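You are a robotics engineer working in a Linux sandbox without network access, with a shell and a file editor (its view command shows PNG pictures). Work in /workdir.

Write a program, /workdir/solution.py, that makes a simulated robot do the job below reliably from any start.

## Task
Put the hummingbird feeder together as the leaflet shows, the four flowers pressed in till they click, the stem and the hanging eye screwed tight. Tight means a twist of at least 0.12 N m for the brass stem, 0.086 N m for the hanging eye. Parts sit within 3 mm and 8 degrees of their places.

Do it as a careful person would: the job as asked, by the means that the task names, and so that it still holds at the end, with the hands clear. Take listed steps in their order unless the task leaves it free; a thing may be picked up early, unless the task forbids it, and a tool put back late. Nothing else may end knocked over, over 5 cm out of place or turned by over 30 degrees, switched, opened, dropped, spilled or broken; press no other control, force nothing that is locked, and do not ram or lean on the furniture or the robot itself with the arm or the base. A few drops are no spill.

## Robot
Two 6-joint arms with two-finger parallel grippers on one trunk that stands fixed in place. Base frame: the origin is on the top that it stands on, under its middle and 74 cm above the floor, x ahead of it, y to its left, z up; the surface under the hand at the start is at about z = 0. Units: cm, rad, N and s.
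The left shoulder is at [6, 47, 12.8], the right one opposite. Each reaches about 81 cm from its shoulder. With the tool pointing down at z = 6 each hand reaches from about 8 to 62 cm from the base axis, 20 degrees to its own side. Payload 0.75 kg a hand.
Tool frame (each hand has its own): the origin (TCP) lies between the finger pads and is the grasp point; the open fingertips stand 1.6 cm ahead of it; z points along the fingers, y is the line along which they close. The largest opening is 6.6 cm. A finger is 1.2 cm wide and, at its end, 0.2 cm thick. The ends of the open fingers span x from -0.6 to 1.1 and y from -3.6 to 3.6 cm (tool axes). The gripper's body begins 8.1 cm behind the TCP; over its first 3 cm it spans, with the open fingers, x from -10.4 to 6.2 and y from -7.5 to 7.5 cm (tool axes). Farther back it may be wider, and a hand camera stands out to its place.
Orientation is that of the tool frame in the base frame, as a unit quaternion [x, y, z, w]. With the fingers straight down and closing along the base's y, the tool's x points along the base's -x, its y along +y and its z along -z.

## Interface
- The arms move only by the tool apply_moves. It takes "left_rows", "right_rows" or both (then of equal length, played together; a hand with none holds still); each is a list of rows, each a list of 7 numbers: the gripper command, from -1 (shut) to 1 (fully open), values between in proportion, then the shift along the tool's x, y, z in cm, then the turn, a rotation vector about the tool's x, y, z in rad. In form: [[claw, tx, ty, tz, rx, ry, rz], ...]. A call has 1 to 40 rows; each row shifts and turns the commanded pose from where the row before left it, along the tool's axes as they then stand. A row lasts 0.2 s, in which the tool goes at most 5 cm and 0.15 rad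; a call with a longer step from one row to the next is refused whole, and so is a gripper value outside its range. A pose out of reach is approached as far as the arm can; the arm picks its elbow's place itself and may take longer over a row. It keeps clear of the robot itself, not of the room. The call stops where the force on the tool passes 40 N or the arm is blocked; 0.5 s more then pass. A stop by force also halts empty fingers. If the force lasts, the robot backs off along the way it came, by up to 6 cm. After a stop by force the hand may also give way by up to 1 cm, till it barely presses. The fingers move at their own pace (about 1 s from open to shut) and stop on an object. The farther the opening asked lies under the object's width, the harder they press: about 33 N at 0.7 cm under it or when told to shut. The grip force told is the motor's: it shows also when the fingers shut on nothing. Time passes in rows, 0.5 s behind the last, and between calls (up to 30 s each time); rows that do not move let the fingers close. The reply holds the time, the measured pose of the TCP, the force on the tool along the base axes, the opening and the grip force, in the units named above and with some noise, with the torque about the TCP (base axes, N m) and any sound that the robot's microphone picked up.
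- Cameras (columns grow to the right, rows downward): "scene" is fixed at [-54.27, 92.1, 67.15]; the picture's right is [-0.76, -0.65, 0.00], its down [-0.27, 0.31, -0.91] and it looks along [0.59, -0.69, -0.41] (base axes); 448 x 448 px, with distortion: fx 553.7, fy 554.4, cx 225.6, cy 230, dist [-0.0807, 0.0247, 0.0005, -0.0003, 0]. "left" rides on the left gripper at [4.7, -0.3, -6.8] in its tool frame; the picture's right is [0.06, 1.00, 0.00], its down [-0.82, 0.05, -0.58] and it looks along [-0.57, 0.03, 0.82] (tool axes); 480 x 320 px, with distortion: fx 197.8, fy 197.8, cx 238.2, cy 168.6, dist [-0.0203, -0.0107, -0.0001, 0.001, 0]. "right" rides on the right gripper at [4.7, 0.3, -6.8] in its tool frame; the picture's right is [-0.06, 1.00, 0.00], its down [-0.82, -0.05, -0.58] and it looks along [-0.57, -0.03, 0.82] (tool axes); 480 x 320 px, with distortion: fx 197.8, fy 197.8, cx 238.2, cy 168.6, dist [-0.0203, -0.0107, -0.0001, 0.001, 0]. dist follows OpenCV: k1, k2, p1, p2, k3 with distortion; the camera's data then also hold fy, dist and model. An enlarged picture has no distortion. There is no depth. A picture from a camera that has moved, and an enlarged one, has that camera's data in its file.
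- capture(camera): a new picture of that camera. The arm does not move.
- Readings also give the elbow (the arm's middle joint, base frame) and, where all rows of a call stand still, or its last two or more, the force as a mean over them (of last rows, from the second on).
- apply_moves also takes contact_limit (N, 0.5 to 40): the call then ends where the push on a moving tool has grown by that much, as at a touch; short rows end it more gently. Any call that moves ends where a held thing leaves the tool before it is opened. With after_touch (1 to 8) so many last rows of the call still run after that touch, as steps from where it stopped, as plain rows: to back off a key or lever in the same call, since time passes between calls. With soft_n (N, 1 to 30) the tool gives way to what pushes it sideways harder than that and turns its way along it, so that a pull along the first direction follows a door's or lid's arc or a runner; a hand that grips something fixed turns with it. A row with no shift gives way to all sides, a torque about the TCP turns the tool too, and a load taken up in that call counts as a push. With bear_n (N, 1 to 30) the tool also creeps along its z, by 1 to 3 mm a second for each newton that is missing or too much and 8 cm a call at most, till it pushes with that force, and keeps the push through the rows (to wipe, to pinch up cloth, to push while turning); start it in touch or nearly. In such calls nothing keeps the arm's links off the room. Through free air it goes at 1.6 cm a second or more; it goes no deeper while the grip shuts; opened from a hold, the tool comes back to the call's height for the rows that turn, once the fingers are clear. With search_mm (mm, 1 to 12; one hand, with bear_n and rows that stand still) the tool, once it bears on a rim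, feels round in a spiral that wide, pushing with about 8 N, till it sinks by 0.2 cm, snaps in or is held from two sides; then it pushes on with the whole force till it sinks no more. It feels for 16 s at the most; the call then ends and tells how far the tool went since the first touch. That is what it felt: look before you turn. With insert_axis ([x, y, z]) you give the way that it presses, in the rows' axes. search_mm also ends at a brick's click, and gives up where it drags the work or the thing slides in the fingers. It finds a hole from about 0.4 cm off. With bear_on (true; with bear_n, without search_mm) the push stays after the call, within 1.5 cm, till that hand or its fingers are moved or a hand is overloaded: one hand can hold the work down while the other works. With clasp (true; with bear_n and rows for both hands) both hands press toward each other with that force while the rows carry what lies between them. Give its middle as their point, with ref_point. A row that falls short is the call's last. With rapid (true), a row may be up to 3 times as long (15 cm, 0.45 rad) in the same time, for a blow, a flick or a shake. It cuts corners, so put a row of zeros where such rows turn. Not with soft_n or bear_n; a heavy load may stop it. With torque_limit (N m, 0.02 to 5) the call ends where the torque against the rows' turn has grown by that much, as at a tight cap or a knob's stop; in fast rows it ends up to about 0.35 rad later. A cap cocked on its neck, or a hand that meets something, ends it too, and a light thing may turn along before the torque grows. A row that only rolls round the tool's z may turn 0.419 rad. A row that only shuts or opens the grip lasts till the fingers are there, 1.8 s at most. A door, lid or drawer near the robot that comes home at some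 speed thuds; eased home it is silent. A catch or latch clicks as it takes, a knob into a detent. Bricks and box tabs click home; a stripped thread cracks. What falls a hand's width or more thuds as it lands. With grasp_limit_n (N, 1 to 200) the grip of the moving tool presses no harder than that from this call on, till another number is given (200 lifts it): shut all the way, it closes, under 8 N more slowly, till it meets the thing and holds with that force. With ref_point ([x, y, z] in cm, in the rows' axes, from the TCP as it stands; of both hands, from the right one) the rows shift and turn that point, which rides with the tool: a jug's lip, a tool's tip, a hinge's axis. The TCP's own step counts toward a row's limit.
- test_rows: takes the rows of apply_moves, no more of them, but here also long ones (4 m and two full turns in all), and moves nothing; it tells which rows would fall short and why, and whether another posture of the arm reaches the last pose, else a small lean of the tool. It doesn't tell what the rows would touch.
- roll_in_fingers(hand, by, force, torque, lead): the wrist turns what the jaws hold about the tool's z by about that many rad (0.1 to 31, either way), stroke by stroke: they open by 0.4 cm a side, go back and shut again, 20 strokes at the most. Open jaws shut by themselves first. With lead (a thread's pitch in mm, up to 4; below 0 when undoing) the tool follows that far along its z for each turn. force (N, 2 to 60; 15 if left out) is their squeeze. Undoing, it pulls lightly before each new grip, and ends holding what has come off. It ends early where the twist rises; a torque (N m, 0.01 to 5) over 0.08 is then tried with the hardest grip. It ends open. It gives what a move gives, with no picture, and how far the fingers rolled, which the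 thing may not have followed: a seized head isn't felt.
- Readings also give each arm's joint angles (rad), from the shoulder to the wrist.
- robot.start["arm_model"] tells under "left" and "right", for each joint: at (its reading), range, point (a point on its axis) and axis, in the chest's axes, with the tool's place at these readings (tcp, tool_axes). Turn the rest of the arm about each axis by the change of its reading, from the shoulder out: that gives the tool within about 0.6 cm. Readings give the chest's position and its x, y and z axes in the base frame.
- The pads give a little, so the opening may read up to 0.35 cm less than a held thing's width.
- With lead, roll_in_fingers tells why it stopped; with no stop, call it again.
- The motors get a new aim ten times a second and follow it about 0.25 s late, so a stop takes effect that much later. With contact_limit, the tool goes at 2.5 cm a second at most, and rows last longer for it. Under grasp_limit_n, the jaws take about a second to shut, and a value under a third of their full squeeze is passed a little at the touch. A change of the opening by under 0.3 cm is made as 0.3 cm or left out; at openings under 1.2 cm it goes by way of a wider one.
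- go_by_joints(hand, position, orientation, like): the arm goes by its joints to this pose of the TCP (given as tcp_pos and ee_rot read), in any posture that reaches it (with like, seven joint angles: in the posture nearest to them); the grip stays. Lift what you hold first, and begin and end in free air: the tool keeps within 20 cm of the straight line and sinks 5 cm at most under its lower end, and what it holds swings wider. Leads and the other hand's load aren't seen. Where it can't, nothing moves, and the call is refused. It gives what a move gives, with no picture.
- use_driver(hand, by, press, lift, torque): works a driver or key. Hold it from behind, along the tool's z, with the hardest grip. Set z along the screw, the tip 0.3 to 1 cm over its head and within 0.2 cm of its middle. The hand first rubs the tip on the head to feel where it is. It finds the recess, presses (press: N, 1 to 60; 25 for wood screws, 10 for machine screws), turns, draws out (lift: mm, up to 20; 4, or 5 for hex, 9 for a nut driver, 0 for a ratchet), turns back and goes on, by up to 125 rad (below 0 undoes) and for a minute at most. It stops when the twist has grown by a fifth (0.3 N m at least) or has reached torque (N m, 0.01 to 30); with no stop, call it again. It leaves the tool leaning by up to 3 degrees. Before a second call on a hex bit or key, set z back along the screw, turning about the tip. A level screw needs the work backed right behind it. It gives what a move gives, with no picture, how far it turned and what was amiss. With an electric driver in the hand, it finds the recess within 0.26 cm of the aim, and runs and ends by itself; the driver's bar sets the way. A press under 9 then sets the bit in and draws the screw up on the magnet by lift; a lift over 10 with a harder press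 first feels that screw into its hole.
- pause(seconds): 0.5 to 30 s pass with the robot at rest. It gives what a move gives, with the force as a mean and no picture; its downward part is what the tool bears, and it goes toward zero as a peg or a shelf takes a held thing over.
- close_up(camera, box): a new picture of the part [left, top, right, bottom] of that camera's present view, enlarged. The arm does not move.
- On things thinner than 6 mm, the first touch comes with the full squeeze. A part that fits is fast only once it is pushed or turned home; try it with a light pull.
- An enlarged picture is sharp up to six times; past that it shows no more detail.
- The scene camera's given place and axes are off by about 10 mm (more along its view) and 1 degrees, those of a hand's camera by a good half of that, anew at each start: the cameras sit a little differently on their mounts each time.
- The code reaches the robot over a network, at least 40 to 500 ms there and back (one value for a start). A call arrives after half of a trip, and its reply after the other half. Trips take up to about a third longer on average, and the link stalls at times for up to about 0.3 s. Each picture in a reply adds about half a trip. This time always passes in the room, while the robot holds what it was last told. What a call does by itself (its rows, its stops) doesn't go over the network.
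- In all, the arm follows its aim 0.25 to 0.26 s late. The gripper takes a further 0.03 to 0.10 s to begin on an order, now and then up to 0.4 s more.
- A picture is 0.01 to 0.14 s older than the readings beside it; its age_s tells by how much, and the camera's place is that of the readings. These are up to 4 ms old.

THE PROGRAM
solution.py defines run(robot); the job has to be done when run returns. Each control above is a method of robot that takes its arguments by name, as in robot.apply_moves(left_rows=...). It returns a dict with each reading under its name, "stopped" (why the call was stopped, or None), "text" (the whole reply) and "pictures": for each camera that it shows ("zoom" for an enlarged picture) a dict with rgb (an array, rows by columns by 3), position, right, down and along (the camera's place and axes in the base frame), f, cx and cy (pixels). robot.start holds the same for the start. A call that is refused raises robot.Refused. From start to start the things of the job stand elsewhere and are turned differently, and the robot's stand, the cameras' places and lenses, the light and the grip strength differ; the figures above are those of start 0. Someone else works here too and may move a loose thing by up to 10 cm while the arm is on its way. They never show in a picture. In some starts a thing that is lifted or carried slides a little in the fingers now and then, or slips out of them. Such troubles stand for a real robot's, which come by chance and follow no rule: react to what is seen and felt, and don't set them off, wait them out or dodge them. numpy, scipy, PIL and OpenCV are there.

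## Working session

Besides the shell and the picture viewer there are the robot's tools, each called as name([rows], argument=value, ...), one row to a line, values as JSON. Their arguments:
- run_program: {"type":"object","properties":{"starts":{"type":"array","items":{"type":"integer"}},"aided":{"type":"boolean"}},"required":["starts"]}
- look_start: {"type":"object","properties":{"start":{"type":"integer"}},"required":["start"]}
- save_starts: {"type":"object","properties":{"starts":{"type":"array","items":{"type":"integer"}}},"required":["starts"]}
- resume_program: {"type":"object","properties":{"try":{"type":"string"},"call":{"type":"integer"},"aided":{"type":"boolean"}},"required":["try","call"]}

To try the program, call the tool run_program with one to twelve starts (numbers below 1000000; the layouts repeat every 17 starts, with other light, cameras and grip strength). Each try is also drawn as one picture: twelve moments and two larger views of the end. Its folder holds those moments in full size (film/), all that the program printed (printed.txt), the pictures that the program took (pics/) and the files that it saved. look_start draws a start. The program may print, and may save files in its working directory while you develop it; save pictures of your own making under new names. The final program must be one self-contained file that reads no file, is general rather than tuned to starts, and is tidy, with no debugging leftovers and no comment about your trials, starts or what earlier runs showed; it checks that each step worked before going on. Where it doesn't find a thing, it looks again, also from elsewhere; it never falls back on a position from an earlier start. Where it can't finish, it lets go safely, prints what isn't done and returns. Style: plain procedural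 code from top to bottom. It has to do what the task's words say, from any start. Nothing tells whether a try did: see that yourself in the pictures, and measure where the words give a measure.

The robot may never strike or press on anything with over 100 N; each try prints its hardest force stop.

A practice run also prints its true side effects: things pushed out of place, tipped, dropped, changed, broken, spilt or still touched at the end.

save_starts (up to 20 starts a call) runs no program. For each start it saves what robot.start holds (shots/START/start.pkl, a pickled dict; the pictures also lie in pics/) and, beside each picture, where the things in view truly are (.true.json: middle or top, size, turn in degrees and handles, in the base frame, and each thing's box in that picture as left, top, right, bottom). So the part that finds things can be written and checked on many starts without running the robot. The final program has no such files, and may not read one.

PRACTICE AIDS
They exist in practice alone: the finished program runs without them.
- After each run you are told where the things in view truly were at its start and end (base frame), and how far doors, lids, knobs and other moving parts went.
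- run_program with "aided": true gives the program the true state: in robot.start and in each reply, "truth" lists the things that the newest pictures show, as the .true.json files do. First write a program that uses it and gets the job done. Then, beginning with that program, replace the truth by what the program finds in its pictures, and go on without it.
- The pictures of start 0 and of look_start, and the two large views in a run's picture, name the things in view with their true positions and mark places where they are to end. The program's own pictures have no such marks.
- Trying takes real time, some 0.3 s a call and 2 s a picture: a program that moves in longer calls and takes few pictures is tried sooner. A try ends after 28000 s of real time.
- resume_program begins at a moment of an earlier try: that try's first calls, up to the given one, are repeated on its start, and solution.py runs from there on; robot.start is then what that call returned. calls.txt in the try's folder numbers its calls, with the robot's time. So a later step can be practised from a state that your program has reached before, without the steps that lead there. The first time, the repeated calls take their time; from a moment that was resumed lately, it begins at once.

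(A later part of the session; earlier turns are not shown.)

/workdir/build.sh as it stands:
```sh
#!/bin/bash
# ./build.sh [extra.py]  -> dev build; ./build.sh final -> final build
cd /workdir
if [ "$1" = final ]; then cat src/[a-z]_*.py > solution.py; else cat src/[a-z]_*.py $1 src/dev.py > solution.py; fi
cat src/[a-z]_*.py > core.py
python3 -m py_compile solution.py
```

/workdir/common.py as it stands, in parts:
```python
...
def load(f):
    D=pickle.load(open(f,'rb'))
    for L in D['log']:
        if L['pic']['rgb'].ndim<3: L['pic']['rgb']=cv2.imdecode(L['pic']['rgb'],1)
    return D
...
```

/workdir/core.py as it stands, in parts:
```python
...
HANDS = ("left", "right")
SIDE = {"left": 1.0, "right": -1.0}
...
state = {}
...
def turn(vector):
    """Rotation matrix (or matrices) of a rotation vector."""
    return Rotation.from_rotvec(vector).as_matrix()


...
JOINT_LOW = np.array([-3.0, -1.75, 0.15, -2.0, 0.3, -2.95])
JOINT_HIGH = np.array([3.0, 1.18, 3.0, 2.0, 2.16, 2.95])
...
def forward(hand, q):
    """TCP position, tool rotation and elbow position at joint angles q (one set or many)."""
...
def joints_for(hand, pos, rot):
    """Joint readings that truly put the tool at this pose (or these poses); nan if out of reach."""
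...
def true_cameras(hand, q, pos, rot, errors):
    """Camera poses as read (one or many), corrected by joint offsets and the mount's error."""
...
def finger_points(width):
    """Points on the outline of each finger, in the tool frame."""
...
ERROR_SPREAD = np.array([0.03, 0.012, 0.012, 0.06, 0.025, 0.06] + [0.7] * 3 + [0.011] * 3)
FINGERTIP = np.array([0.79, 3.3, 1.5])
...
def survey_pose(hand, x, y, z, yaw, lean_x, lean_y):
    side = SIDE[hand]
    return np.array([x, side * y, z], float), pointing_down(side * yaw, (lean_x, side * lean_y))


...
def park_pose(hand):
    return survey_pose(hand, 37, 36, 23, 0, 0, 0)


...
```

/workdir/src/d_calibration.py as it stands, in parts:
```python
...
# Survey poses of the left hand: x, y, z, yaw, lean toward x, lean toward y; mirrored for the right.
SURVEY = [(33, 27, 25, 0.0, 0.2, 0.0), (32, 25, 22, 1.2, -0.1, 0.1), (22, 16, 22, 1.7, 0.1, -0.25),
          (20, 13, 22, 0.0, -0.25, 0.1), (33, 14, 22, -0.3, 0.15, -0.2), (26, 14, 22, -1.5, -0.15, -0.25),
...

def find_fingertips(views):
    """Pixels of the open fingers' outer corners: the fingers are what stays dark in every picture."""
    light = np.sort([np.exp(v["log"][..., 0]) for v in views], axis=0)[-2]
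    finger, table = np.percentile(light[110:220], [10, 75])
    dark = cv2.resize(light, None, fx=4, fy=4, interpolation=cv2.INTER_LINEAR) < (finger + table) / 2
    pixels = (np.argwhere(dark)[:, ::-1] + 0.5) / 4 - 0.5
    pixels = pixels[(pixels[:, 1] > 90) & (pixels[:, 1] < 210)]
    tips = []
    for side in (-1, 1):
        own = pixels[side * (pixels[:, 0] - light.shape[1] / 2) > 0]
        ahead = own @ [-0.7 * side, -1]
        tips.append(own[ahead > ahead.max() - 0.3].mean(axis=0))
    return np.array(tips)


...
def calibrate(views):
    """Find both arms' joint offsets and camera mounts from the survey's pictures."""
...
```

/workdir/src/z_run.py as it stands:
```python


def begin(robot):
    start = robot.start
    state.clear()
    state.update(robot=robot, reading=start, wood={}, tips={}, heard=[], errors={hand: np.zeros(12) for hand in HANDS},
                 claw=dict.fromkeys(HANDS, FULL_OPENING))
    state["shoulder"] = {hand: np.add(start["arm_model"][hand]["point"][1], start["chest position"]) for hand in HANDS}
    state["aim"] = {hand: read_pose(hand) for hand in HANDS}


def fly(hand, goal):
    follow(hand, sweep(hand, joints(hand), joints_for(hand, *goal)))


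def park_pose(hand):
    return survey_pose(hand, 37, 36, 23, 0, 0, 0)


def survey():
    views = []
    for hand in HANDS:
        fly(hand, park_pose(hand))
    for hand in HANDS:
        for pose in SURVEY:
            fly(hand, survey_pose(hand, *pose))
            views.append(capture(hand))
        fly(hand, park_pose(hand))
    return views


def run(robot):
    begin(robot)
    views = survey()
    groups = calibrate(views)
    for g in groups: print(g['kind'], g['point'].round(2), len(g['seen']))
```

```bash
cd /workdir && ./build.sh && python3 - <<'EOF'
import pickle,cv2
D=pickle.load(open('runs/026_start8/log.pkl','rb'))
for n,kw,e in D['log']:
    if n=='close_up':
        p=e['pictures']; print(kw,{k:(cv2.imdecode(v['rgb'],1).shape,v['f'],v['cx'],v['cy'],list(v)) for k,v in p.items()})
D=pickle.load(open('runs/023_start8/log.pkl','rb'))
for n,kw,e in D['log']:
    if n=='close_up':
        p=e['pictures']; print(kw,{k:(cv2.imdecode(v['rgb'],1).shape,v['f'],v['cx'],v['cy']) for k,v in p.items()})
EOF
cat > design.py <<'EOF'
from core import *
np.set_printoptions(precision=2, suppress=True, linewidth=200)
state.update(errors={h:np.zeros(12) for h in HANDS},shoulder={h:np.array([6,47*SIDE[h],12.8]) for h in HANDS})
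rng=np.random.default_rng(1)
CP=np.array([4.7,0,-6.8]); CR=np.array([[0,1,0],[-.82,0,-.575],[-.575,0,.82]]).T
K=np.array([[197.8,0,240],[0,197.8,165],[0,0,1]])
mask=np.zeros((320,480),np.uint8)
for f in finger_points(6.6):
    f=f[f[:,2]>-6.5]; c=(f-CP)@CR; c=c[c[:,2]>1.2]; px=(c@K.T); px=px[:,:2]/px[:,2:]
    cv2.fillConvexPoly(mask,cv2.convexHull(px.round().astype(np.int32)),1)
mask=cv2.dilate(mask,np.ones((21,21))); mask[:10]=1;mask[-10:]=1;mask[:,:10]=1;mask[:,-10:]=1
gx,gy=np.meshgrid(np.arange(-10,53,2.),np.arange(-46,47,2.),indexing='ij'); cells=np.stack([gx,gy,gx*0+1],-1)
W=((np.hypot(gx-6,47-abs(gy))>13)&(np.hypot(gx,gy)>7)&(np.hypot(gx-6,47-abs(gy))<64))*1.0
def see(pose,P):
    cp=pose[0]+pose[1]@CP; cr=pose[1]@CR; d=P-cp; c=d@cr@K.T; px=c[...,:2]/np.maximum(c[...,2:],.1)
    u=np.clip(px[...,0].astype(int),0,479);v=np.clip(px[...,1].astype(int),0,319)
    return (mask[v,u]==0)&(c[...,2]>1)&(-d[...,2]>0.62*np.linalg.norm(d,axis=-1)),px
hp=np.array([[0,0,1.6],[0,3.6,1.6],[0,-3.6,1.6],[-11.3,0,-9],[6.3,0,-7.3],[0,7.5,-7.6],[0,-7.5,-7.6]])
LM=np.array([[25,30,1],[30,35,1],[20,33,1],[24,-15,1.6],[24,-25,1.6],[38,-12,1.5],[14,-18,1.5],[35,4,1.5],[22,4,3]],float)
def jac(pose,q):
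    ok,px=see(pose,LM); cp=pose[0]+pose[1]@CP; cr=pose[1]@CR; J=np.zeros((len(LM),2,12+2*len(LM)))
    def pr(e,L):
        p,R=true_cameras('left',q,cp,cr,e); c=(L-p)@R@K.T; return c[:,:2]/c[:,2:]
    for k in range(12): J[:,:,k]=(pr(np.eye(12)[k]*ERROR_SPREAD[k]*.01,LM)-px)/.01
    for k in range(2):
        d=(pr(np.zeros(12),LM+np.eye(3)[k]*.01)-px)/.01
        for i in range(len(LM)): J[i,:,12+2*i+k]=d[i]
    return J,ok
cands=[]
while len(cands)<2500:
    c=np.array([rng.integers(8,37),rng.integers(3,36),rng.integers(22,31),rng.integers(-31,32)/10,rng.integers(-3,4)/10,rng.integers(-3,4)/10])
    pose=survey_pose('left',*c); q=joints_for('left',*pose)
    if np.isnan(q).any() or (q<JOINT_LOW+.15).any() or (q>JOINT_HIGH-.12).any() or q[2]<.7 or abs(q[3])>.6: continue
    pts=pose[0]+hp@pose[1].T
    if forward('left',q)[2][1]>49 or (pts[:,0]>31+pts[:,2]/2)[pts[:,2]<30].any() or np.hypot(pts[:,0],pts[:,1]).min()<10: continue
    ok=see(pose,cells)[0]; Is=[]
    for m in (1,-1):
        LM0=LM.copy(); LM[:,1]*=m; J,o=jac(pose,q); LM[:]=LM0; J=J[o].reshape(-1,J.shape[-1]); Is.append(J.T@J/1.0)
    cands.append((c,q,ok*1.0+ok[:,::-1],np.array(Is)))
I0=np.diag([100]+[1]*11+[.01]*2*len(LM)).astype(float)
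tips=FINGERTIP*[[1,-1,1],[1,1,1]]
def tp(e): c=(tips-CP-e[6:9])@turn(e[9:])@CR@K.T; return (c[:,:2]/c[:,2:]).ravel()
Jt=np.array([(tp(np.eye(12)[k]*ERROR_SPREAD[k]*.01)-tp(np.zeros(12)))/.01 for k in range(12)]).T/.4; I0[:12,:12]+=Jt.T@Jt
imp=np.array([0,45,30,20,20,5,0,0,0,10,10,10])*ERROR_SPREAD
def value(cov,I):
    C=np.linalg.inv(I+I0); return (W*(1-0.5**cov)).sum()/W.sum()*10-np.sqrt((np.einsum('kii->ki',C)[:,:12]*imp**2).sum(1)).sum()*4
sel=[]
for it in range(33):
    if len(sel)==11: sel.pop(0)
    cov=sum([cands[i][2] for i in sel],0*W); I=sum([cands[i][3] for i in sel],0*cands[0][3])
    sel.append(int(np.argmax([value(cov+c[2],I+c[3]) for c in cands])))
cov=sum(cands[i][2] for i in sel); I=sum(cands[i][3] for i in sel)
print(np.sqrt(np.einsum('kii->ki',np.linalg.inv(I+I0))[:,:12])*ERROR_SPREAD*np.r_[[1000]*6,[10]*3,[1000]*3])
for r in (cov*W)[::-2,::-1][:,:24]: print(''.join('%x'%min(15,v) for v in r.astype(int)))
import itertools
Q=np.array([joints_for('left',*park_pose('left'))]+[cands[i][1] for i in sel]); Dm=(abs(Q[:,None]-Q)*[2,1,1,1,1,1]).sum(-1)
o=list(range(12))
for _ in range(20000):
    i,j=sorted(rng.integers(1,12,2)); n=o[:i]+o[i:j+1][::-1]+o[j+1:]
    L=lambda o:Dm[o,o[1:]+[0]].sum()
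    if L(n)<L(o): o=n
print([tuple(cands[sel[i-1]][0].tolist()) for i in o[1:]]); print(Q[o])
EOF
python3 design.py
```

```text
{'camera': 'right', 'box': [140, 60, 340, 240]} {'zoom': ((320, 480, 3), 347.0, 237.1, 193.4, ['position', 'right', 'down', 'along', 'f', 'cx', 'cy', 'age_s', 'rgb'])}
{'camera': 'right', 'box': [140, 20, 340, 200]} {'zoom': ((320, 480, 3), 343.7, 237.1, 264.9)}
[[3.   3.15 3.25 1.99 2.48 4.52 0.23 0.27 0.31 1.15 1.07 3.99]
 [3.   3.06 3.51 1.62 2.73 4.49 0.23 0.27 0.31 1.07 1.11 3.99]]
322344444555444444455400
355444455555555755656666
356665554555557789887778
34455565556788898aba99aa
44446776689aa9abaabcdddc
4444679aaccbbccedddeeeca
557899aabbddeddeeededeee
4566778aaabddeffcbbbdeee
445677799aacbb99abcbbcbc
0000235999a9aa9aa9bbbbba
0000006668899aa988778888
000000456666887788666668
000000455567756677766000
000000555666657766650000
000033566666655765533000
223334446655555444443312
[(32.0, 7.0, 29.0, -0.2, -0.3, -0.3), (32.0, 4.0, 28.0, 2.6, 0.3, -0.3), (35.0, 21.0, 28.0, 2.7, 0.3, 0.0), (18.0, 16.0, 29.0, 2.5, 0.3, -0.2), (17.0, 11.0, 29.0, 3.0, 0.3, 0.3), (25.0, 7.0, 28.0, 3.0, 0.3, 0.2), (27.0, 7.0, 27.0, 0.5, 0.3, 0.1), (11.0, 7.0, 26.0, 0.6, -0.3, -0.3), (15.0, 16.0, 30.0, 0.8, -0.2, -0.3), (25.0, 27.0, 28.0, 1.0, -0.3, -0.2), (32.0, 31.0, 22.0, 0.3, -0.2, -0.2)]
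[[-0.34 -0.1   1.68  0.    1.56 -0.34]
 [-0.82  0.45  0.78 -0.44  1.86 -0.76]
 [-1.07  0.24  1.15  0.12  1.35  2.61]
 [-0.84 -0.03  1.46  0.22  1.51  2.75]
 [-1.35 -0.26  1.68  0.25  1.45  2.44]
 [-1.45  0.24  1.11  0.37  2.04  1.96]
 [-1.28  0.39  0.89  0.37  1.94  2.12]
 [-1.23  0.33  1.02  0.32  1.78 -1.66]
 [-1.26 -0.    1.53 -0.38  1.42 -1.84]
 [-1.1  -0.24  1.63 -0.31  1.57 -1.92]
 [-0.57 -0.2   1.66 -0.34  1.82 -1.64]
 [-0.38 -0.12  1.76 -0.26  1.61 -0.68]]
```

```bash
cd /workdir && python3 - <<'EOF'
s=open('src/d_calibration.py').read()
a=s.index('SURVEY = ['); b=s.index('\n\n\ndef find_fingertips')
s=s[:a]+'''SURVEY = [(32, 7, 29, -0.2, -0.3, -0.3), (32, 4, 28, 2.6, 0.3, -0.3), (35, 21, 28, 2.7, 0.3, 0.0),
          (18, 16, 29, 2.5, 0.3, -0.2), (17, 11, 29, 3.0, 0.3, 0.3), (25, 7, 28, 3.0, 0.3, 0.2),
          (27, 7, 27, 0.5, 0.3, 0.1), (11, 7, 26, 0.6, -0.3, -0.3), (15, 16, 30, 0.8, -0.2, -0.3),
          (25, 27, 28, 1.0, -0.3, -0.2), (32, 31, 24, 0.3, -0.2, -0.2)]'''+s[b:]
open('src/d_calibration.py','w').write(s)
s=open('src/z_run.py').read()
s=s.replace("    groups = calibrate(views)\n    for g in groups: print(g['kind'], g['point'].round(2), len(g['seen']))\n","")
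s=s.replace("survey_pose(hand, 37, 36, 23, 0, 0, 0)","survey_pose(hand, 33, 38, 25, 0, 0, 0)")
open('src/z_run.py','w').write(s)
EOF
./build.sh
```

```text
(no output)
```

run_program(starts=[0,1,2,3,4,5,6,7,8], aided=true)

```text
start 0: the program ran to its end; ended at 138 s after 52 calls; force stops 0; side effects: none; picture: runs/030_start0/film.png
truly, at the start (base frame, cm): nectar dish middle [32.3, 7.9, 3.0], turned 132.0 degrees; feeder cover middle [31.5, 34.2, 1.4], turned -57.0 degrees; ant moat middle [14.0, 7.8, 1.0], turned -138.0 degrees; feeder flower middle [30.0, -29.6, 1.1], turned 136.0 degrees; feeder flower middle [13.5, -4.1, 1.1], turned -121.0 degrees; feeder flower middle [35.8, -8.6, 1.1], turned 147.0 degrees; feeder flower middle [38.1, -19.8, 1.1], turned -6.0 degrees; brass stem middle [29.3, -11.5, 7.3], turned 90.0 degrees; hanging eye middle [18.0, -27.6, 0.7], turned -154.0 degrees; small drying block middle [26.5, -15.5, 1.3], turned -90.0 degrees; feeder leaflet middle [62.8, 7.6, 13.3], turned -89.0 degrees
truly, at the end (base frame, cm): nectar dish middle [32.3, 7.9, 3.0], turned 132.0 degrees; feeder cover middle [31.5, 34.2, 1.4], turned -57.0 degrees; ant moat middle [14.0, 7.8, 1.0], turned -138.0 degrees; feeder flower middle [30.0, -29.6, 1.1], turned 136.0 degrees; feeder flower middle [13.5, -4.1, 1.1], turned -121.0 degrees; feeder flower middle [35.8, -8.6, 1.1], turned 147.0 degrees; feeder flower middle [38.1, -19.8, 1.1], turned -6.0 degrees; brass stem middle [29.3, -11.5, 7.3], turned 90.0 degrees; hanging eye middle [18.0, -27.6, 0.7], turned -154.0 degrees; small drying block middle [26.5, -15.5, 1.3], turned -90.0 degrees
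real 133 cpu 1

start 1: the program ran to its end; ended at 124 s after 52 calls; force stops 0; side effects: none; picture: runs/030_start1/film.png
truly, at the start (base frame, cm): nectar dish middle [22.9, -6.8, 3.0], turned 40.0 degrees; feeder cover middle [23.4, 26.4, 1.4], turned 143.0 degrees; ant moat middle [39.9, -22.1, 1.0], turned -90.0 degrees; feeder flower middle [41.9, -15.5, 1.1], turned -153.0 degrees; feeder flower middle [39.6, -38.4, 1.1], turned -109.0 degrees; feeder flower middle [49.8, -28.4, 1.1], turned -20.0 degrees; brass stem middle [29.4, -30.5, 7.3], turned 97.0 degrees; hanging eye middle [39.8, -9.4, 0.7], turned -58.0 degrees; small drying block middle [27.1, -34.9, 1.3], turned -83.0 degrees
truly, at the end (base frame, cm): nectar dish middle [22.9, -6.8, 3.0], turned 40.0 degrees; feeder cover middle [23.4, 26.4, 1.4], turned 143.0 degrees; ant moat middle [39.9, -22.1, 1.0], turned -90.0 degrees; feeder flower middle [41.9, -15.5, 1.1], turned -153.0 degrees; feeder flower middle [39.6, -38.4, 1.1], turned -109.0 degrees; feeder flower middle [49.8, -28.4, 1.1], turned -20.0 degrees; brass stem middle [29.4, -30.5, 7.3], turned 97.0 degrees; hanging eye middle [39.8, -9.4, 0.7], turned -58.0 degrees; small drying block middle [27.1, -34.9, 1.3], turned -83.0 degrees
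real 121 cpu 1

start 2: the program ran to its end; ended at 127 s after 52 calls; force stops 0; side effects: none; picture: runs/030_start2/film.png
truly, at the start (base frame, cm): nectar dish middle [27.5, 2.5, 3.0], turned -81.0 degrees; feeder cover middle [27.5, 26.9, 1.4], turned 140.0 degrees; ant moat middle [44.0, -4.3, 1.0], turned 80.0 degrees; feeder flower middle [11.8, -18.2, 1.1], turned 129.0 degrees; feeder flower middle [48.7, -17.4, 1.1], turned -152.0 degrees; feeder flower middle [25.2, -41.4, 1.1], turned 120.0 degrees; feeder flower middle [30.6, -10.1, 1.1], turned -125.0 degrees; brass stem middle [29.8, -21.4, 7.3], turned 93.0 degrees; hanging eye middle [34.4, -31.0, 0.7], turned -144.0 degrees; small drying block middle [27.2, -25.6, 1.3], turned -87.0 degrees; feeder leaflet middle [62.4, -5.8, 13.3], turned -90.0 degrees
truly, at the end (base frame, cm): nectar dish middle [27.5, 2.5, 3.0], turned -81.0 degrees; feeder cover middle [27.5, 26.9, 1.4], turned 140.0 degrees; ant moat middle [44.0, -4.3, 1.0], turned 80.0 degrees; feeder flower middle [11.8, -18.2, 1.1], turned 129.0 degrees; feeder flower middle [48.7, -17.4, 1.1], turned -152.0 degrees; feeder flower middle [25.2, -41.4, 1.1], turned 120.0 degrees; feeder flower middle [30.6, -10.1, 1.1], turned -125.0 degrees; brass stem middle [29.8, -21.4, 7.3], turned 93.0 degrees; hanging eye middle [34.4, -31.0, 0.7], turned -144.0 degrees; small drying block middle [27.2, -25.6, 1.3], turned -87.0 degrees
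real 121 cpu 1

start 3: the program ran to its end; ended at 122 s after 52 calls; force stops 0; side effects: none; picture: runs/030_start3/film.png
truly, at the start (base frame, cm): nectar dish middle [23.5, 5.5, 3.0], turned -93.0 degrees; feeder cover middle [23.2, 34.6, 1.4], turned -171.0 degrees; ant moat middle [9.2, -27.4, 1.0], turned -17.0 degrees; feeder flower middle [16.0, -15.4, 1.1], turned 33.0 degrees; feeder flower middle [21.1, -37.4, 1.1], turned 41.0 degrees; feeder flower middle [17.9, -28.0, 1.1], turned 112.0 degrees; feeder flower middle [10.0, -7.8, 1.1], turned -168.0 degrees; brass stem middle [30.5, -17.4, 7.3], turned 87.0 degrees; hanging eye middle [37.1, -22.7, 0.7], turned -11.0 degrees; small drying block middle [27.5, -21.2, 1.3], turned -93.0 degrees; feeder leaflet middle [60.2, 13.3, 13.3], turned -87.0 degrees
truly, at the end (base frame, cm): nectar dish middle [23.5, 5.5, 3.0], turned -93.0 degrees; feeder cover middle [23.2, 34.6, 1.4], turned -171.0 degrees; ant moat middle [9.2, -27.4, 1.0], turned -17.0 degrees; feeder flower middle [16.0, -15.4, 1.1], turned 33.0 degrees; feeder flower middle [21.1, -37.4, 1.1], turned 41.0 degrees; feeder flower middle [17.9, -28.0, 1.1], turned 112.0 degrees; feeder flower middle [10.0, -7.8, 1.1], turned -168.0 degrees; brass stem middle [30.5, -17.4, 7.3], turned 87.0 degrees; hanging eye middle [37.1, -22.7, 0.7], turned -11.0 degrees; small drying block middle [27.5, -21.2, 1.3], turned -93.0 degrees; feeder leaflet middle [60.2, 13.3, 13.3], turned -87.0 degrees
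real 125 cpu 1

start 4: the program ran to its end; ended at 133 s after 52 calls; force stops 0; side effects: none; picture: runs/030_start4/film.png
truly, at the start (base frame, cm): nectar dish middle [33.5, 3.1, 3.0], turned -95.0 degrees; feeder cover middle [23.8, 30.0, 1.4], turned -24.0 degrees; ant moat middle [40.7, -23.2, 1.0], turned 21.0 degrees; feeder flower middle [12.0, -19.7, 1.1], turned -59.0 degrees; feeder flower middle [21.3, 2.7, 1.1], turned 32.0 degrees; feeder flower middle [7.7, 3.3, 1.1], turned 65.0 degrees; feeder flower middle [30.7, -37.3, 1.1], turned -75.0 degrees; brass stem middle [29.3, -16.5, 7.3], turned 90.0 degrees; hanging eye middle [17.5, -16.3, 0.7], turned -5.0 degrees; small drying block middle [26.5, -20.5, 1.3], turned -90.0 degrees; feeder leaflet middle [60.0, -0.6, 13.3], turned -96.0 degrees
truly, at the end (base frame, cm): nectar dish middle [33.5, 3.1, 3.0], turned -95.0 degrees; feeder cover middle [23.8, 30.0, 1.4], turned -24.0 degrees; ant moat middle [40.7, -23.2, 1.0], turned 21.0 degrees; feeder flower middle [12.0, -19.7, 1.1], turned -59.0 degrees; feeder flower middle [21.3, 2.7, 1.1], turned 32.0 degrees; feeder flower middle [7.7, 3.3, 1.1], turned 65.0 degrees; feeder flower middle [30.7, -37.3, 1.1], turned -75.0 degrees; brass stem middle [29.3, -16.5, 7.3], turned 90.0 degrees; hanging eye middle [17.5, -16.3, 0.7], turned -5.0 degrees; small drying block middle [26.5, -20.5, 1.3], turned -90.0 degrees
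real 127 cpu 1

start 5: the program ran to its end; ended at 129 s after 52 calls; force stops 0; side effects: none; picture: runs/030_start5/film.png
truly, at the start (base frame, cm): nectar dish middle [21.1, 3.8, 3.0], turned 73.0 degrees; feeder cover middle [19.2, 28.9, 1.4], turned -88.0 degrees; ant moat middle [42.6, 6.0, 1.0], turned 175.0 degrees; feeder flower middle [37.1, -16.7, 1.1], turned 137.0 degrees; feeder flower middle [37.4, -9.3, 1.1], turned 28.0 degrees; feeder flower middle [4.7, -18.8, 1.1], turned 24.0 degrees; brass stem middle [29.3, -16.5, 7.3], turned 90.0 degrees; hanging eye middle [28.3, -33.8, 0.7], turned 65.0 degrees; small drying block middle [26.5, -20.5, 1.3], turned -90.0 degrees; feeder leaflet middle [59.8, -2.0, 13.3], turned -85.0 degrees
truly, at the end (base frame, cm): nectar dish middle [21.1, 3.8, 3.0], turned 73.0 degrees; feeder cover middle [19.2, 28.9, 1.4], turned -88.0 degrees; ant moat middle [42.6, 6.0, 1.0], turned 175.0 degrees; feeder flower middle [37.1, -16.7, 1.1], turned 137.0 degrees; feeder flower middle [37.4, -9.3, 1.1], turned 28.0 degrees; feeder flower middle [4.7, -18.8, 1.1], turned 24.0 degrees; brass stem middle [29.3, -16.5, 7.3], turned 90.0 degrees; hanging eye middle [28.3, -33.8, 0.7], turned 65.0 degrees; small drying block middle [26.5, -20.5, 1.3], turned -90.0 degrees
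real 124 cpu 1

start 6: the program ran to its end; ended at 125 s after 52 calls; force stops 0; side effects: none; picture: runs/030_start6/film.png
truly, at the start (base frame, cm): nectar dish middle [18.4, 4.9, 3.0], turned -67.0 degrees; feeder cover middle [31.2, 31.6, 1.4], turned 5.0 degrees; ant moat middle [36.9, -24.2, 1.0], turned 144.0 degrees; feeder flower middle [16.7, -11.2, 1.1], turned -28.0 degrees; feeder flower middle [40.0, -12.2, 1.1], turned 125.0 degrees; feeder flower middle [39.3, 2.9, 1.1], turned -11.0 degrees; feeder flower middle [10.5, -15.4, 1.1], turned 0.0 degrees; brass stem middle [29.3, -16.5, 7.3], turned 90.0 degrees; hanging eye middle [25.1, -19.7, 2.3], turned 88.0 degrees; feeder leaflet middle [60.4, -0.5, 13.3], turned -95.0 degrees; small drying block middle [26.5, -20.5, 1.3], turned -90.0 degrees
truly, at the end (base frame, cm): nectar dish middle [18.4, 4.9, 3.0], turned -67.0 degrees; feeder cover middle [31.2, 31.6, 1.4], turned 5.0 degrees; ant moat middle [36.9, -24.2, 1.0], turned 144.0 degrees; feeder flower middle [16.7, -11.2, 1.1], turned -28.0 degrees; feeder flower middle [40.0, -12.2, 1.1], turned 125.0 degrees; feeder flower middle [39.3, 2.9, 1.1], turned -11.0 degrees; feeder flower middle [10.5, -15.4, 1.1], turned 0.0 degrees; brass stem middle [29.3, -16.5, 7.3], turned 90.0 degrees; hanging eye middle [25.1, -19.7, 2.3], turned 88.0 degrees; small drying block middle [26.5, -20.5, 1.3], turned -90.0 degrees
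real 124 cpu 1

start 7: the program ran to its end; ended at 127 s after 52 calls; force stops 0; side effects: none; picture: runs/030_start7/film.png
truly, at the start (base frame, cm): nectar dish middle [29.7, 6.0, 3.0], turned -85.0 degrees; feeder cover middle [22.1, 27.9, 1.4], turned 68.0 degrees; ant moat middle [16.9, 10.3, 1.0], turned 93.0 degrees; feeder flower middle [38.9, -20.2, 1.1], turned 134.0 degrees; feeder flower middle [20.9, -30.4, 0.9], turned 145.0 degrees; feeder flower middle [42.0, 15.7, 1.1], turned -138.0 degrees; feeder flower middle [37.9, -27.2, 1.1], turned 32.0 degrees; brass stem middle [22.9, -14.4, 7.3], turned 87.0 degrees; hanging eye middle [38.3, -16.3, 0.7], turned -1.0 degrees; feeder leaflet middle [62.3, 15.2, 13.3], turned -90.0 degrees; small drying block middle [19.9, -18.3, 1.3], turned -93.0 degrees
truly, at the end (base frame, cm): nectar dish middle [29.7, 6.0, 3.0], turned -85.0 degrees; feeder cover middle [22.1, 27.9, 1.4], turned 68.0 degrees; ant moat middle [16.9, 10.3, 1.0], turned 93.0 degrees; feeder flower middle [38.9, -20.2, 1.1], turned 134.0 degrees; feeder flower middle [20.9, -30.4, 0.9], turned 145.0 degrees; feeder flower middle [42.0, 15.7, 1.1], turned -138.0 degrees; feeder flower middle [37.9, -27.2, 1.1], turned 32.0 degrees; brass stem middle [22.9, -14.4, 7.3], turned 87.0 degrees; hanging eye middle [38.3, -16.3, 0.7], turned -1.0 degrees; small drying block middle [19.9, -18.3, 1.3], turned -93.0 degrees; feeder leaflet middle [62.3, 15.2, 13.3], turned -90.0 degrees
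real 126 cpu 1

start 8: the program ran to its end; ended at 126 s after 52 calls; force stops 0; side effects: none; picture: runs/030_start8/film.png
truly, at the start (base frame, cm): nectar dish middle [22.5, 2.6, 3.0], turned 28.0 degrees; feeder cover middle [26.5, 31.3, 1.4], turned 6.0 degrees; ant moat middle [42.6, 10.6, 1.0], turned -81.0 degrees; feeder flower middle [37.7, -15.6, 1.1], turned -121.0 degrees; feeder flower middle [39.1, -9.7, 1.1], turned 122.0 degrees; feeder flower middle [36.9, 4.2, 1.1], turned -101.0 degrees; feeder flower middle [17.1, -33.9, 1.1], turned 50.0 degrees; brass stem middle [29.3, -16.5, 7.3], turned 90.0 degrees; hanging eye middle [16.4, -23.4, 0.7], turned 126.0 degrees; feeder leaflet middle [61.5, 12.7, 13.3], turned -90.0 degrees; small drying block middle [26.5, -20.5, 1.3], turned -90.0 degrees
truly, at the end (base frame, cm): nectar dish middle [22.5, 2.6, 3.0], turned 28.0 degrees; feeder cover middle [26.5, 31.3, 1.4], turned 6.0 degrees; ant moat middle [42.6, 10.6, 1.0], turned -81.0 degrees; feeder flower middle [37.7, -15.6, 1.1], turned -121.0 degrees; feeder flower middle [39.1, -9.7, 1.1], turned 122.0 degrees; feeder flower middle [36.9, 4.2, 1.1], turned -101.0 degrees; feeder flower middle [17.1, -33.9, 1.1], turned 50.0 degrees; brass stem middle [29.3, -16.5, 7.3], turned 90.0 degrees; hanging eye middle [16.4, -23.4, 0.7], turned 126.0 degrees; small drying block middle [26.5, -20.5, 1.3], turned -90.0 degrees; feeder leaflet middle [61.5, 12.7, 13.3], turned -90.0 degrees
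real 121 cpu 1
```

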